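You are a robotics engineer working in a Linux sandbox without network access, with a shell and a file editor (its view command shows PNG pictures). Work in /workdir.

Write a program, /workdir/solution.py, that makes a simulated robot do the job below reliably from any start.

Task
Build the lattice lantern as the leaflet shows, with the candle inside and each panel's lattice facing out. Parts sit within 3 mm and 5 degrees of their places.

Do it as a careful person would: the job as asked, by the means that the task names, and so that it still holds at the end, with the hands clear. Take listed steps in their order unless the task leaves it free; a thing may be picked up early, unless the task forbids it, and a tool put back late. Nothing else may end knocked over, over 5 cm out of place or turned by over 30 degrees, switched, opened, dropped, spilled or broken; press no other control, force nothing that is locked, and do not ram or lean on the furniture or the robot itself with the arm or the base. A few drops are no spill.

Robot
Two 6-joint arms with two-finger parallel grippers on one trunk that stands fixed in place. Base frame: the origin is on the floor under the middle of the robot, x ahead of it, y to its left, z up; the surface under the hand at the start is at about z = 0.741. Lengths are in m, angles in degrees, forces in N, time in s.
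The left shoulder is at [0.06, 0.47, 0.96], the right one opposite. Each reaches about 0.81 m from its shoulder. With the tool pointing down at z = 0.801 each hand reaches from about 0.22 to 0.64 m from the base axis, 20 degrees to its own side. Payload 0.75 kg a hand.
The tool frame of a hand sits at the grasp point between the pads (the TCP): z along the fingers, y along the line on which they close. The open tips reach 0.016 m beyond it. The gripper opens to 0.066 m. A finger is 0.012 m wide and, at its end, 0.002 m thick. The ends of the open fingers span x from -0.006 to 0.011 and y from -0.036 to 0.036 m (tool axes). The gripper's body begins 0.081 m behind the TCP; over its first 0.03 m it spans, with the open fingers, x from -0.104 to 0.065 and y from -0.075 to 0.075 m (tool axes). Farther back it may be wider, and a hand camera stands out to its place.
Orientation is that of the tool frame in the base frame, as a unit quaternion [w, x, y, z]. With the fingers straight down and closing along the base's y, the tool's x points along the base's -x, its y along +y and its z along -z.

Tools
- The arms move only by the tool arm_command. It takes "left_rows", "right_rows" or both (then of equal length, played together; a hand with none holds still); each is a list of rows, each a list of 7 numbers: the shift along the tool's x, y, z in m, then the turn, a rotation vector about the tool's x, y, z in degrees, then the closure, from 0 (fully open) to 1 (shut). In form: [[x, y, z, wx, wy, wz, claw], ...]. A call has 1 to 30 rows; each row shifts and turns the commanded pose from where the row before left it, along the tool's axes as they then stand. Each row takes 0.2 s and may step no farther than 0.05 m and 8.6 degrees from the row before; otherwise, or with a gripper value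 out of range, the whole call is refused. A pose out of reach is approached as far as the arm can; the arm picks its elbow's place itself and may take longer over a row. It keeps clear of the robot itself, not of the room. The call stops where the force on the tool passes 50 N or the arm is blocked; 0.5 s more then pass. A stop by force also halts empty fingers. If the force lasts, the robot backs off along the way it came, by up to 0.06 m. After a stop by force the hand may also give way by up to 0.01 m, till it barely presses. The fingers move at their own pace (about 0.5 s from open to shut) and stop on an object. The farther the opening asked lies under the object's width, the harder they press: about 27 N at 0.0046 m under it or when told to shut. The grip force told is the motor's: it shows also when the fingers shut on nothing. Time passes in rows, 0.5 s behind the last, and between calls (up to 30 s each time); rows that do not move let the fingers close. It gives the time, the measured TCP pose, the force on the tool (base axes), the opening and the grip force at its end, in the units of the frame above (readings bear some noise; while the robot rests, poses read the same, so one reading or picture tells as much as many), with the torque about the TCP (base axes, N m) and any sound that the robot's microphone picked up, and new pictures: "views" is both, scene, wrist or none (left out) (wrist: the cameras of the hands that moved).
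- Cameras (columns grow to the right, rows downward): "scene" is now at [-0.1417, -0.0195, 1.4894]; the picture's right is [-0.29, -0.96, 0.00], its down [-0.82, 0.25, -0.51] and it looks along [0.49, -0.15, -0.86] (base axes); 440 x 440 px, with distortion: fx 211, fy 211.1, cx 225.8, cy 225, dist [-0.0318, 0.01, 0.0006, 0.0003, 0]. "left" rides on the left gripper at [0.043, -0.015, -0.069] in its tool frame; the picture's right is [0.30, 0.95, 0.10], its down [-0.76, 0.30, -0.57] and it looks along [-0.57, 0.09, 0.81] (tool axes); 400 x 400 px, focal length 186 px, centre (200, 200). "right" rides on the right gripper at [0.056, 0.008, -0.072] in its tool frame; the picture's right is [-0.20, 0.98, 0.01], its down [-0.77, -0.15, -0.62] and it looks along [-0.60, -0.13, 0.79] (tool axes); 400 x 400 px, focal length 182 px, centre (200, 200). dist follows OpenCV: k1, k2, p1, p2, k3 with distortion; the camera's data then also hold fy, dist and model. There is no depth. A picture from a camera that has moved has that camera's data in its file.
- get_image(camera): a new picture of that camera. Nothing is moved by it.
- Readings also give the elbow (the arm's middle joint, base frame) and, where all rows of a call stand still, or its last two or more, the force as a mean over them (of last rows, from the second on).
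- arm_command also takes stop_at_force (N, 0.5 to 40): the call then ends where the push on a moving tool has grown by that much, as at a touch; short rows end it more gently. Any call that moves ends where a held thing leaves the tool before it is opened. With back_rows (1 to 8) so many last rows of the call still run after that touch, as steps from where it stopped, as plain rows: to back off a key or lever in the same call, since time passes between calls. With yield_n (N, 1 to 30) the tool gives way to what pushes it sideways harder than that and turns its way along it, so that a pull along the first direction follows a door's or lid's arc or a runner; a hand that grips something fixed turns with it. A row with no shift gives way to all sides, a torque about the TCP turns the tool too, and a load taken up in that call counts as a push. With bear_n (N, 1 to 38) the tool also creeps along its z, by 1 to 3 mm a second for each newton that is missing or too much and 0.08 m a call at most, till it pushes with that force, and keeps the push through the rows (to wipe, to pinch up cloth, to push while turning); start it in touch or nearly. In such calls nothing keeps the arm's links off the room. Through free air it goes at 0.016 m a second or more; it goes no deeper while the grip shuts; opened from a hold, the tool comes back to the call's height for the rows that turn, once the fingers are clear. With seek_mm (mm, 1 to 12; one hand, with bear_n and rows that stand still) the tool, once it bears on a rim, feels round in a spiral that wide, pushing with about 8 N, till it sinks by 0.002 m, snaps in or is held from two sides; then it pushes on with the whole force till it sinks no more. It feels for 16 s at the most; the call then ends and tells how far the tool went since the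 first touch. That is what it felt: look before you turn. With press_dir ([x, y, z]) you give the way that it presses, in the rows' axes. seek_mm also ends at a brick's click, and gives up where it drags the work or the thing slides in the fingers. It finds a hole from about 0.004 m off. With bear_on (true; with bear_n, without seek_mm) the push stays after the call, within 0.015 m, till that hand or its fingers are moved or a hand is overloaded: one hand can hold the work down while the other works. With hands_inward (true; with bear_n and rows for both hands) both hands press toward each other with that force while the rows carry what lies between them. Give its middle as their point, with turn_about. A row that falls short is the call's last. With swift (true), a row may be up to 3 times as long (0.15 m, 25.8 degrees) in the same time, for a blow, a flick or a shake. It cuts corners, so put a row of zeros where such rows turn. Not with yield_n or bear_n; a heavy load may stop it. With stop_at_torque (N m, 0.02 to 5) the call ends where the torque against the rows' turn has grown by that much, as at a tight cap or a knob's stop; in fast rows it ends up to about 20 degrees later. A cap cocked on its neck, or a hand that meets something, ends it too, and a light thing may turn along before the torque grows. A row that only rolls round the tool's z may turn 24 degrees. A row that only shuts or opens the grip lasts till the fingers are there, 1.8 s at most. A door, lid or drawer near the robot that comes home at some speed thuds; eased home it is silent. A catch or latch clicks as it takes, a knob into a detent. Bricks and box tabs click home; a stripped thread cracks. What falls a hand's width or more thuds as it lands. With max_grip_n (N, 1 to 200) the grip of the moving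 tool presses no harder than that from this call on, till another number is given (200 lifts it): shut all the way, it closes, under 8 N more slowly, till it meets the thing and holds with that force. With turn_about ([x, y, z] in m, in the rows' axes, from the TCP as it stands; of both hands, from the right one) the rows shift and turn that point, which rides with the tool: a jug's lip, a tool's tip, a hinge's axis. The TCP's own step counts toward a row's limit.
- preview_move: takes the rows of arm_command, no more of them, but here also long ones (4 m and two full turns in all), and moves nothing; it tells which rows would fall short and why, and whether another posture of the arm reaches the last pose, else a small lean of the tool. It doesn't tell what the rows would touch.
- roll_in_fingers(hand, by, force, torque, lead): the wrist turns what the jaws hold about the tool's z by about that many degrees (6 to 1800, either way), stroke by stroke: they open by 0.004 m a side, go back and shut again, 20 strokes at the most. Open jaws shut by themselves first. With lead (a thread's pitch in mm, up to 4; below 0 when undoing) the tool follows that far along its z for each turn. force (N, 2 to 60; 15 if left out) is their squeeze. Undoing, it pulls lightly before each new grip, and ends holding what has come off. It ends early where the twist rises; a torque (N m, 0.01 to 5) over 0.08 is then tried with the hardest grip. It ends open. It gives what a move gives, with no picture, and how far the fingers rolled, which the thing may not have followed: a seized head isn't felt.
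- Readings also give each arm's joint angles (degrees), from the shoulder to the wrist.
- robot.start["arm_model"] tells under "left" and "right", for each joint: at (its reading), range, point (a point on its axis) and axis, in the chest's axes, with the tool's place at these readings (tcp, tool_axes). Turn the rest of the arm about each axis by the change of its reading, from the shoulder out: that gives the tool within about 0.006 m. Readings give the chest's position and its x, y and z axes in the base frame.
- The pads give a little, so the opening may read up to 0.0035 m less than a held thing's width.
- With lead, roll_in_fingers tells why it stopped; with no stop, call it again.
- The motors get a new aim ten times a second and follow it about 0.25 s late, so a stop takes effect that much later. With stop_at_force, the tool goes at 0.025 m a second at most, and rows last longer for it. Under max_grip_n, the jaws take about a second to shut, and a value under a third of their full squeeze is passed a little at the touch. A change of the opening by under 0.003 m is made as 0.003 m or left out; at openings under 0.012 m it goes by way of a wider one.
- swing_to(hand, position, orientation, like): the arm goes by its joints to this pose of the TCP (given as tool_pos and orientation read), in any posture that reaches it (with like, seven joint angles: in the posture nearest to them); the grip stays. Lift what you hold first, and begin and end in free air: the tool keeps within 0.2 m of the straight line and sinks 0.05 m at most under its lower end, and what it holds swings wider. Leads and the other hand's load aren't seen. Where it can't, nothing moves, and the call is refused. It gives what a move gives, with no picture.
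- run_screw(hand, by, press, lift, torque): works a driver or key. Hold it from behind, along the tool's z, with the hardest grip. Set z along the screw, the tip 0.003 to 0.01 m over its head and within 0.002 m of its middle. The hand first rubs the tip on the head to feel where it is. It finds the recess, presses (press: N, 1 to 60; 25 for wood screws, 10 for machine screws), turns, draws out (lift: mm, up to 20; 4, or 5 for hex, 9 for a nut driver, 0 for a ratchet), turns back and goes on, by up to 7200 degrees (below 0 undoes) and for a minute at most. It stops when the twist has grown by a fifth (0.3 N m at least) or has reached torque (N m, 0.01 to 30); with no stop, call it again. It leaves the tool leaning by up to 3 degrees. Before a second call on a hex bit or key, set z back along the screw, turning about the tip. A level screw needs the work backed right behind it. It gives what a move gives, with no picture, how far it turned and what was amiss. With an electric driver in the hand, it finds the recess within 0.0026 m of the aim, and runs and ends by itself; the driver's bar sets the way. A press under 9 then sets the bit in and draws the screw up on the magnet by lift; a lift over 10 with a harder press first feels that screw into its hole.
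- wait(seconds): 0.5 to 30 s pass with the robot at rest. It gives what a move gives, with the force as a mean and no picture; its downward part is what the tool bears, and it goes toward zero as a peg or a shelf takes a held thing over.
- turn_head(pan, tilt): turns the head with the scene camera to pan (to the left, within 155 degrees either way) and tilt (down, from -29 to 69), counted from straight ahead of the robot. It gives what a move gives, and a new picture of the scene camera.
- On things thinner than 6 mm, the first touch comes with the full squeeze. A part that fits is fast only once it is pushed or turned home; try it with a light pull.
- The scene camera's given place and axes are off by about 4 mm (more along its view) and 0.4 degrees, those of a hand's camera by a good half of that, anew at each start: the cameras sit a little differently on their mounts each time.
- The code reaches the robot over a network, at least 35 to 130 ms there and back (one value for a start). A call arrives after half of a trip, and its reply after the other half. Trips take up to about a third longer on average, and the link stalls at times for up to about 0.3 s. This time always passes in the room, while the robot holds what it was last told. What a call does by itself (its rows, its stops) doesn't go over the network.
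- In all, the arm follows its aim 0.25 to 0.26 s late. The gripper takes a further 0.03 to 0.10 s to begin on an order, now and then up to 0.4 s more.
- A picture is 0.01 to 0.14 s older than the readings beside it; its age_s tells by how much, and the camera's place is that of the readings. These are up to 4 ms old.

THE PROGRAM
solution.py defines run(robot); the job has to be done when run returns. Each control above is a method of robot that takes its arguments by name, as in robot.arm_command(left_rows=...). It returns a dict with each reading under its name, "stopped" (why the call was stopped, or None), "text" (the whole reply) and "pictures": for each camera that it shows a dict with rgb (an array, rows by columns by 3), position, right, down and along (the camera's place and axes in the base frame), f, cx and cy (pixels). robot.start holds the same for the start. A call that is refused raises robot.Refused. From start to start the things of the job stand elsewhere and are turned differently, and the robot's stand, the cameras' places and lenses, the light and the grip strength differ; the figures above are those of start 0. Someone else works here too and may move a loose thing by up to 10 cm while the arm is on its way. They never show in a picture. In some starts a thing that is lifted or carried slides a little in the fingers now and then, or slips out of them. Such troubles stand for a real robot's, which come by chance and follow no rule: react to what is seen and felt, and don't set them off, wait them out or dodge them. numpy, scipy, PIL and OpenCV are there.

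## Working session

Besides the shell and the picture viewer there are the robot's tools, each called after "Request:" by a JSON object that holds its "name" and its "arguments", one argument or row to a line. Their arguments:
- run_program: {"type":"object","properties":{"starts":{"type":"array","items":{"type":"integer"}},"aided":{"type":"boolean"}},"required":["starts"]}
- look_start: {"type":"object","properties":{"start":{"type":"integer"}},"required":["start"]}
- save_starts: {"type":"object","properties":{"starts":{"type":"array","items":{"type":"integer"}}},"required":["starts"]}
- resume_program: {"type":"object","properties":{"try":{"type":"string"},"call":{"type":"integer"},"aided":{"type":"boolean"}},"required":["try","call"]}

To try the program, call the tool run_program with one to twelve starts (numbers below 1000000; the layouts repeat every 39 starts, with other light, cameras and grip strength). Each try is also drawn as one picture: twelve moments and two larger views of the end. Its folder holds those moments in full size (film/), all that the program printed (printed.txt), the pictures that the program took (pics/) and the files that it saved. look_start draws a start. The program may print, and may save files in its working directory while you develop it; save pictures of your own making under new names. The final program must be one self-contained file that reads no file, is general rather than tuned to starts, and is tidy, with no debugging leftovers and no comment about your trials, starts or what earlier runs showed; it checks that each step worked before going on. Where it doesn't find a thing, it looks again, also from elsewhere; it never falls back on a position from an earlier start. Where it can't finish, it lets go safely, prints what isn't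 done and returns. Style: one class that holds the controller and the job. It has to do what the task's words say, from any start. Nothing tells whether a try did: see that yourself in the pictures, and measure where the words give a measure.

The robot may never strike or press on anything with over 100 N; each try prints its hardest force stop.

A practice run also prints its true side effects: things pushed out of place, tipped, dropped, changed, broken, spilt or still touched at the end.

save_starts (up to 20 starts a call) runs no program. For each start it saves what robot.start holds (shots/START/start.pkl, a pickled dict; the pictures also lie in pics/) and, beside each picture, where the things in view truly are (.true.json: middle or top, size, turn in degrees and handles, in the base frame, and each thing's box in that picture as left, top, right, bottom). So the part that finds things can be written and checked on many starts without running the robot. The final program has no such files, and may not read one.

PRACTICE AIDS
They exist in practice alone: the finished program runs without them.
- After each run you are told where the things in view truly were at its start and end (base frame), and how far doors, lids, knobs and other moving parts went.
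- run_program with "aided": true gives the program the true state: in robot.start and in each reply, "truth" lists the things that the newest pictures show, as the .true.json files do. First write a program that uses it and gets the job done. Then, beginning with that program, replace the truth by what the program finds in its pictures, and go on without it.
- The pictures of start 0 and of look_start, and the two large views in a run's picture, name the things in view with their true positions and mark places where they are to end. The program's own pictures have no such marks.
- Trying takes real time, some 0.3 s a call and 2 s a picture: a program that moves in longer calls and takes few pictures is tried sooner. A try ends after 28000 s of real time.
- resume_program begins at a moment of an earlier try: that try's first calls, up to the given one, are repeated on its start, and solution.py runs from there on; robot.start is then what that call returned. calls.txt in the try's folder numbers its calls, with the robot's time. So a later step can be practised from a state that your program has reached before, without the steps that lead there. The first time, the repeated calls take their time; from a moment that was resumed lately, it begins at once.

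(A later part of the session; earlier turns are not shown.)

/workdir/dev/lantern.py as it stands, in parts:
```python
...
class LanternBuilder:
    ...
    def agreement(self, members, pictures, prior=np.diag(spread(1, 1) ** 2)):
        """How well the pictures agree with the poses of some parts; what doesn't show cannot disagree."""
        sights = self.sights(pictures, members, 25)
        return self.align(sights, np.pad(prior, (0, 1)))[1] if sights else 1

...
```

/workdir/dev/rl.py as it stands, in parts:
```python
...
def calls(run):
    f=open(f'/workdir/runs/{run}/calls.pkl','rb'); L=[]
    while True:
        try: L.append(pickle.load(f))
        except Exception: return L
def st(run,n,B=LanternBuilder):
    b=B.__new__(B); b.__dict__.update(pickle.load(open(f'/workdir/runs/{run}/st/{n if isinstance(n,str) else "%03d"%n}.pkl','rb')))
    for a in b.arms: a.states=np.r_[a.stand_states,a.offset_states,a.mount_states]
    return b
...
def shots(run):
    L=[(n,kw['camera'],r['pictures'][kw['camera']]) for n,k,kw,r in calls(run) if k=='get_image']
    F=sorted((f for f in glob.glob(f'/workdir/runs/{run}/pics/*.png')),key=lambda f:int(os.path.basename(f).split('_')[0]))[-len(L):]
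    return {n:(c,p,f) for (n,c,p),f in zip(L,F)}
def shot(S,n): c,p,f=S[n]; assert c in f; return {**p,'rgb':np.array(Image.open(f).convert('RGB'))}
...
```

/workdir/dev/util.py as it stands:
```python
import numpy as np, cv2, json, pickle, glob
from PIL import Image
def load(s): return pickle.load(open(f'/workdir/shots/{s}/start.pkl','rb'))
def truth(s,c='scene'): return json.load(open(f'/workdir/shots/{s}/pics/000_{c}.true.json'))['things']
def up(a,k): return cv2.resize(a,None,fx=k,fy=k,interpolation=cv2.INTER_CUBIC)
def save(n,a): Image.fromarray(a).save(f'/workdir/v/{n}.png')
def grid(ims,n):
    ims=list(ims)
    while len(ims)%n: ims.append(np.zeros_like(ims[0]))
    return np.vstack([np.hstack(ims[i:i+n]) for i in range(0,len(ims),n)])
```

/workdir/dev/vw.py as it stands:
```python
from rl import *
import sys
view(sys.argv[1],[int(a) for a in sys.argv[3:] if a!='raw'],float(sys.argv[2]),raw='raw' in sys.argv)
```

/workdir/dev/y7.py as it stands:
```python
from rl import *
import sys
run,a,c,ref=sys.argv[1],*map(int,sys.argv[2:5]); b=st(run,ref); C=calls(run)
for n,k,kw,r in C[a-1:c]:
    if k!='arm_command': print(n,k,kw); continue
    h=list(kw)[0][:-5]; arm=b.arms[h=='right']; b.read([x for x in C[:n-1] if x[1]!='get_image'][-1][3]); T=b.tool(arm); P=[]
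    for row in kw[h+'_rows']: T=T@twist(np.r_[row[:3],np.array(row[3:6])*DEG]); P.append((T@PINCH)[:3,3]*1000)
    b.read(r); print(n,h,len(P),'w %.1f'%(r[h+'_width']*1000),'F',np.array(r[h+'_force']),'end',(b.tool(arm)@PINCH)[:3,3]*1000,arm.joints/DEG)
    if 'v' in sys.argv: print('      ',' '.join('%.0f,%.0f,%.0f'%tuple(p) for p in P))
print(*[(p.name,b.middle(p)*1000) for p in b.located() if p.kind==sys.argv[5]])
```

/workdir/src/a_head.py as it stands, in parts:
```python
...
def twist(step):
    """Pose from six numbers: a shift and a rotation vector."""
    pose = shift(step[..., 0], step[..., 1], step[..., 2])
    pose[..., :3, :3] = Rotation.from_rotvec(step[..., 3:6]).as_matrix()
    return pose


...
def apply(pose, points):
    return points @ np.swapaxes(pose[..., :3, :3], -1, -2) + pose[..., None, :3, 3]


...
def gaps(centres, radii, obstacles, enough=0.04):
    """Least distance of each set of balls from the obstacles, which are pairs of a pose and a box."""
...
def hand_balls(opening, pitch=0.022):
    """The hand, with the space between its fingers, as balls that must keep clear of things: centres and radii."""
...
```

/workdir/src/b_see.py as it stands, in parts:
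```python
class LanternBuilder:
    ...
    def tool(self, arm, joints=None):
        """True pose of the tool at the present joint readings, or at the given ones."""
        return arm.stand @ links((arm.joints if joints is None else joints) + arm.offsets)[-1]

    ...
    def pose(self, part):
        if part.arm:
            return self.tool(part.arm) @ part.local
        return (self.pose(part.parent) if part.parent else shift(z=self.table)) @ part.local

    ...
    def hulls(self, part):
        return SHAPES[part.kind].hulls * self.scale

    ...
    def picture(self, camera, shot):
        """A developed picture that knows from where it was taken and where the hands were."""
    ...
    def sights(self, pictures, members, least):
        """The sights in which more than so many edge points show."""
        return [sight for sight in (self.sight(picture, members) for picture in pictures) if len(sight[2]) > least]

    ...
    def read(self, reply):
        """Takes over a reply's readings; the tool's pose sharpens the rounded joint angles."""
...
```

View /workdir/v/a.png

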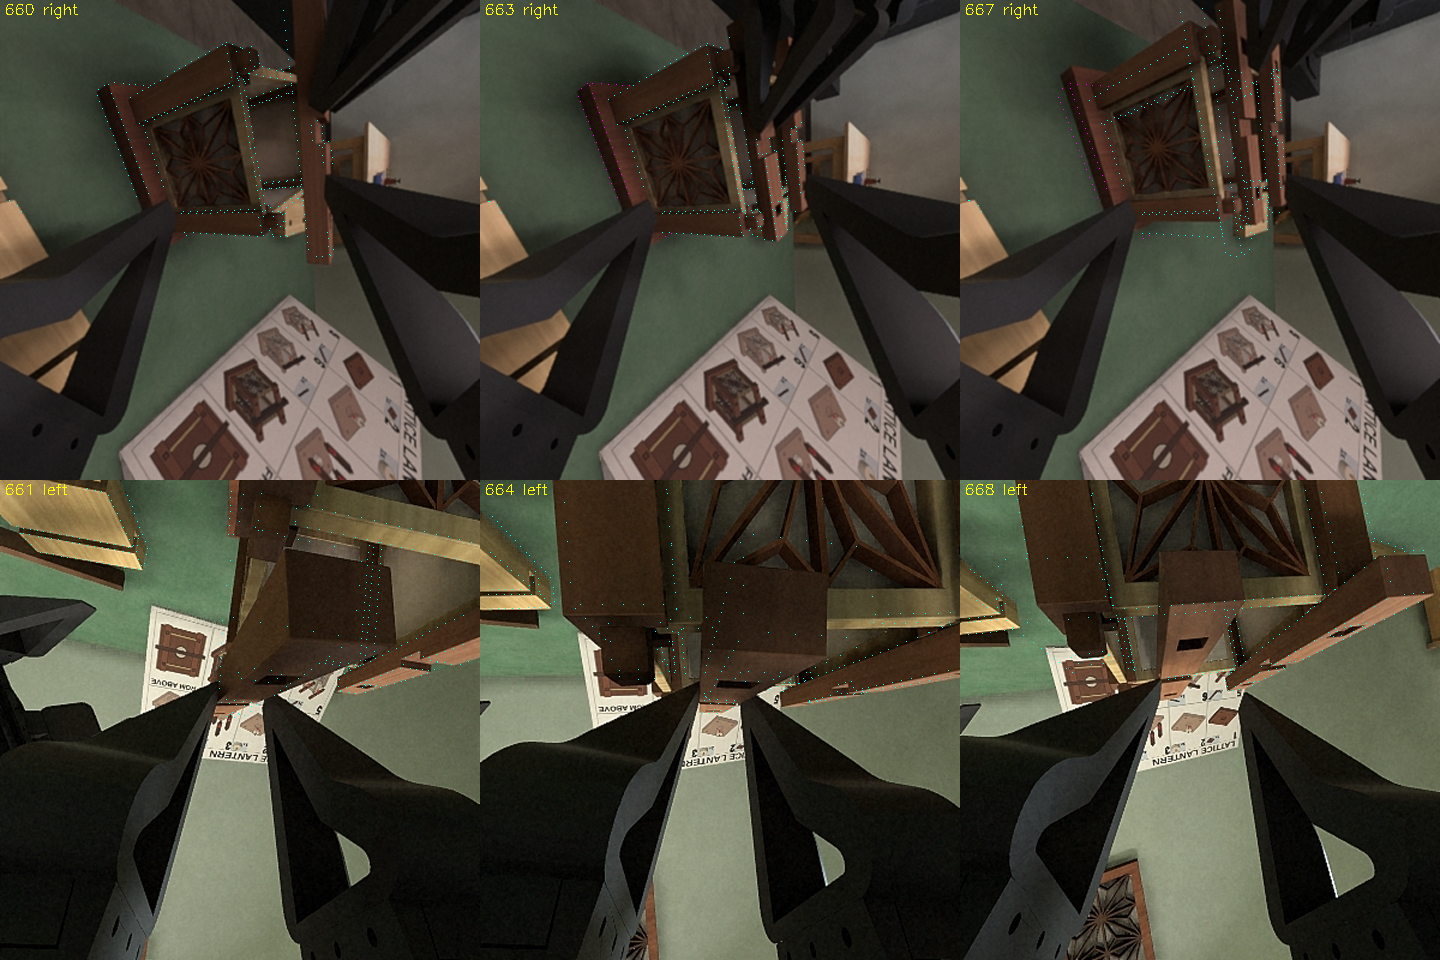

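```bash
cd /workdir/dev; f(){ echo "--- $1"; awk -v a=$2 -v b=$3 '$1>=a && $1<=b' ../runs/028_start$1/log.txt | grep -v "  low\|confirm base\|peck" | cut -c1-110; }; f 27 128 220 | head -42; f 34 280 312; f 37 255 296
```

```text
--- 27
129  check candle 1
129   refit candle 1 0.67 [ 0.4 -0.2 -0.   0.  -0.4  0.4]
129  placed candle 1
129 === step post cpu=27 s=1.0767 z=0.7374
136   refit holder 1 0.64 [ 0.2 -0.5  0.   0.   0.  -0. ]
136   refit post 1 0.44 [-0.3  0.2 -0.   0.1 -0.1 86.9]
136   refit post 2 0.44 [   0.2   -0.1   -0.    -0.     0.1 -174.5]
136   refit post 3 0.42 [-0.3 -0.3 -0.1 -0.2  0.2  0.5]
136   refit post 4 0.42 [-0.1  0.6 -0.3  0.1  0.  12.1]
139   refit post 1 0.46 [-0.   0.  -0.1  0.  -0.   0.1]
139   refit post 2 0.47 [ 0.   0.1 -0.2  0.   0.  -1.6]
139   refit post 3 0.43 [-0.3 -0.1 -0.1 -0.   0.1  0. ]
139   refit post 4 0.51 [-0.2 -0.6 -0.2 -0.2 -0.   0.9]
141   refit post 2 0.46 [ 0.   0.  -0.   0.1 -0.  -0.1]
141   refit post 3 0.44 [-0.1  0.1  0.2  0.1  0.   0.1]
141   refit post 4 0.50 [-0.2 -0.3  0.2 -0.1  0.1  0.7]
141  pick post 4 left tilt 36 [  0.    0.  117.5] skew 0
146    confirm holder 1 0.45 [561.9 174.4] 162.8
152   closed w=20.4 [-0.9 -1.   1.   0.3  0.2  0.2]
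153  insert post 4 left [ 56.  -56.   10.8]
158   refit post 4 0.47 [ 0.8 -0.4  0.9  0.1 -0.1 -0.1]
161   refit post 4 0.51 [-0.4  0.2 -0.3  0.1  0.1  0. ]
165       rub [-0.8 -1.1 11.6 -0.1  0.3 -0. ]
172   refit post 4 0.50 [-0.1 -0.2  0.6  0.1  0.2  0. ]
178   refit post 4 0.51 [-0.3  0.   0.3 -0.   0.1  0. ]
179   PECKS post 2 1
183  check post 4
183   refit post 4 0.49 [-0.6 -0.   1.6  0.2  0.3 -0.5]
183  placed post 4
183 === step post cpu=35 s=1.0766 z=0.7367
190   refit holder 1 0.62 [ 0.7 -0.7  0.   0.   0.   0.6]
190   refit post 1 0.00 [ 0.  0.  0. -0. -0. -0.]
192    missed left post 2:1
192   refit post 1 0.01 [ 0.  0.  0. -0. -0. -0.]
195   refit post 1 0.00 [ 0. -0.  0. -0. -0. -0.]
195 PRINT Trouble: post 1 has left its place
195 === step post cpu=37 s=1.0765 z=0.7368
211   refit post 1 0.52 [ -3.4  -0.8  -0.4  -1.    0.5 -91.2]
211   refit post 1 0.39 [  0.6 -13.1  -0.1  -0.8   7.3 179. ]
211   refit post 1 0.15 [ 0. -0.  0. -0.  0. -0.]
211   refit post 1 0.35 [-4.8  1.4 -5.4  0.9  4.8 -0.5]
--- 34
285   refit holder 1 0.62 [ 0.4 -0.4  0.   0.   0.  -0.2]
285   refit post 4 0.17 [ 0.  0.  0.  0. -0.  0.]
288   refit post 4 0.12 [ 0. -0.  0.  0. -0.  0.]
290   refit post 4 0.10 [ 0.  0.  0.  0. -0.  0.]
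290 PRINT Trouble: post 4 has left its place
290 === step post cpu=43 s=1.0156 z=0.7349
306   refit post 4 0.41 [  0.1   0.2  -0.3   0.2  -0.6 177.2]
306   refit post 4 0.17 [ 0. -0.  0. -0. -0. -0.]
306   refit post 4 0.12 [ 0.  0. -0. -0. -0. -0.]
306   refit post 4 0.20 [ 0. -0.  0.  0. -0. -0.]
306   refit post 4 0.21 [ 0. -0.  0.  0.  0.  0.]
306   refit post 4 0.17 [-0.  0.  0.  0. -0. -0.]
310   refit post 4 0.49 [ 0.1 -0.3  0.1 -0.2  0.2  2.2]
310  pick post 4 left tilt 12 [ 0.   0.  71.1] skew 0
--- 37
261   refit holder 1 0.62 [-0.   0.1  0.   0.   0.  -0.2]
261  pick post 2 left tilt 12 [  0.   0. 116.] skew 0
264    confirm holder 1 0.47 [534.5 218.6] -5.4
273   closed w=20.7 [-0.7 -0.8 -1.7  0.1  0.1  0.1]
274 PRINT Trouble: post 2 has slipped out of the fingers
274 === step post cpu=36 s=1.0765 z=0.7393
282    missed left handle 1:1
290    missed left rack 1:1
290   refit post 2 0.39 [  -0.2    0.1   -1.3   -0.4    0.2 -178.2]
290   refit post 2 0.32 [ -0.  -13.3  -2.   -5.1  -5.  -90.3]
290   refit post 2 0.27 [ -0.2   2.1  -0.9   0.1   0.8 -91.3]
290   refit post 2 0.21 [ 0. -0. -0. -0.  0.  0.]
290   refit post 2 0.17 [ 0.  0. -0.  0. -0.  0.]
290   refit post 2 0.27 [-0.9  1.7 -8.1  1.4 -1.6 -4.5]
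294   refit post 2 0.44 [-0.6  0.   0.5  0.1  0.4  0.9]
294  pick post 2 left tilt 0 [  0.    0.  114.9] skew 0
```

```bash
cd /workdir/dev; python y7.py 028_start27 141 158 146 post | cut -c1-250; python vw.py 028_start27 1.0 141 146 157 188 190 192
```

```text
141 get_image {'camera': 'left'}
142 left 5 w 39.8 F [-0.5  1.1  0.7] end [471.6 252.9 860.9] [ -20.7   18.9  137.2 -149.4   41.3  -11.3]
143 left 30 w 39.8 F [-4.9  3.6 -0.4] end [415.4 115.7 916.8] [-33.   17.3 103.8 -48.6  43.1  64.3]
144 left 30 w 39.8 F [-4.5  4.6  0.7] end [561.  127.8 911.1] [-43.1  33.1  76.4  34.3  44.1 125.4]
145 left 1 w 39.8 F [-3.6  4.3  1.5] end [560.9 127.7 911. ] [-43.1  33.1  76.4  34.3  44.1 125.4]
146 get_image {'camera': 'left'}
147 left 5 w 36.7 F [-6.6  7.3  0.1] end [560.3 128.2 910.1] [-43.1  33.1  76.4  34.2  44.3 125.4]
148 left 6 w 36.7 F [-7.7  6.8  1.2] end [571.4 127.2 890.6] [-42.3  36.3  74.8  34.6  42.5 124.8]
149 left 6 w 36.7 F [-7.9  6.5  1.3] end [581.7 127.2 878.9] [-41.6  38.8  72.6  34.6  42.1 125.2]
150 left 4 w 36.7 F [-8.4  7.   0.8] end [586.  126.3 870.7] [-41.4  40.3  71.4  34.6  42.  125.7]
151 left 6 w 36.7 F [ 9.  -8.4 -1.9] end [587.2 127.5 870.9] [-41.3  40.3  71.5  35.2  41.9 125.1]
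152 left 5 w 20.4 F [ 9.1 -8.5  0.5] end [586.7 128.1 870.3] [-41.3  40.2  71.9  35.5  41.6 124.9]
153 left 7 w 20.4 F [ 1.1 -0.4 -8.8] end [585.8 129.8 893.6] [-41.2  38.7  69.5  32.5  45.9 128.8]
154 left 30 w 20.4 F [-9.1  9.6 -2.7] end [494.4 -26.  912.1] [-48.8  44.2  53.6  -1.4  50.7 -44.3]
155 left 19 w 20.4 F [-0.2  1.2  2.1] end [ 429.7 -106.3  910.8] [ -52.8   50.7   44.7  -20.1   53.4 -136.8]
156 right 24 w 66.1 F [1.  1.8 3. ] end [ 314.7 -128.9  867.9] [ 63.7  10.4 123.1 -55.3  33.1 148.7]
157 get_image {'camera': 'right'}
158 get_image {'camera': 'left'}
('post 1', array([609.1, 198.8, 826.6])) ('post 2', array([536.6, 221.7, 826.5])) ('post 3', array([514.5, 149.6, 826.7])) ('post 4', array([586.6, 127.1, 826.4]))
```

View /workdir/v/a.png

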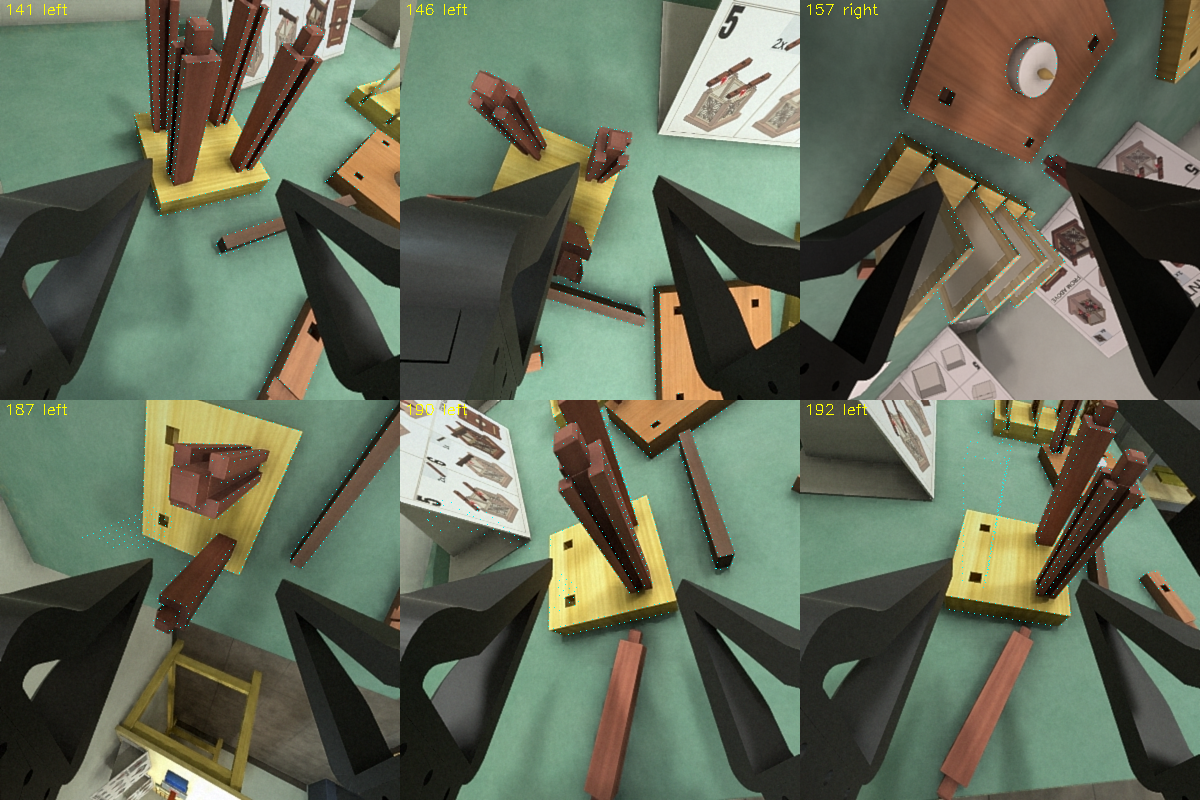

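```bash
cd /workdir/dev; cat > r3.py <<'E'
# nearest approach of hands (commanded path) to a part, by call; and its agreement in each picture
from rl import *
import sys
run,a,c,ref=sys.argv[1],*map(int,sys.argv[2:5]); name=sys.argv[5]; b=st(run,ref); C=calls(run); S=shots(run); p=[q for q in b.parts if q.name==name][0]; obs=[(b.pose(p),h) for h in b.hulls(p)]
out=[]
for n,k,kw,r in C[a-1:c]:
    if k=='get_image' and kw['camera']!='scene':
        s=st(run,n); q=[q for q in s.parts if q.name==name][0]; pic=s.picture(s.arms[kw['camera']=='right'],shot(S,n))
        if q.local is not None and s.sights([pic],[q],25): out.append('[%d sees %.2f]'%(n,s.agreement([q],[pic])))
    if k!='arm_command': continue
    h=list(kw)[0][:-5]; arm=b.arms[h=='right']; b.read(C[n-2][3]); T=b.tool(arm); P=[]
    for row in kw[h+'_rows']: T=T@twist(np.r_[row[:3],np.array(row[3:6])*DEG]); P.append(T)
    ce,ra=hand_balls(arm.opening,.006); g=gaps(apply(np.array(P),ce),ra,obs)
    if g.min()<.039: out.append('%d %s %.0fmm@%d/%d'%(n,h,g.min()*1000,g.argmin(),len(P)))
print(*out,sep='  ')
E
python r3.py 028_start27 141 190 146 'post 1'; grep "step post" ../runs/028_start34/log.txt | cut -c1-20 | tr '\n' ' '; python r3.py 028_start34 150 290 285 'post 4'; python vw.py 028_start34 1.0 283 285 288
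```

```text
131 === step post cp 199 === step post cp 238 === step post cp 277 === step post cp 290 === step post cp 338 === step post cp Traceback (most recent call last):
  File "/workdir/dev/r3.py", line 11, in <module>
    h=list(kw)[0][:-5]; arm=b.arms[h=='right']; b.read(C[n-2][3]); T=b.tool(arm); P=[]
                                                ~~~~~~^^^^^^^^^^^
  File "/workdir/dev/lantern.py", line 953, in read
    joints = np.delete(reply[f"{arm.name}_joint angles"], 2) * [mirror, 1, 1, mirror, 1, mirror] * DEG
                       ~~~~~^^^^^^^^^^^^^^^^^^^^^^^^^^^^
KeyError: 'left_joint angles'
Traceback (most recent call last):
  File "/workdir/dev/r3.py", line 11, in <module>
    h=list(kw)[0][:-5]; arm=b.arms[h=='right']; b.read(C[n-2][3]); T=b.tool(arm); P=[]
                                                ~~~~~~^^^^^^^^^^^
  File "/workdir/dev/lantern.py", line 953, in read
    joints = np.delete(reply[f"{arm.name}_joint angles"], 2) * [mirror, 1, 1, mirror, 1, mirror] * DEG
                       ~~~~~^^^^^^^^^^^^^^^^^^^^^^^^^^^^
KeyError: 'left_joint angles'
```

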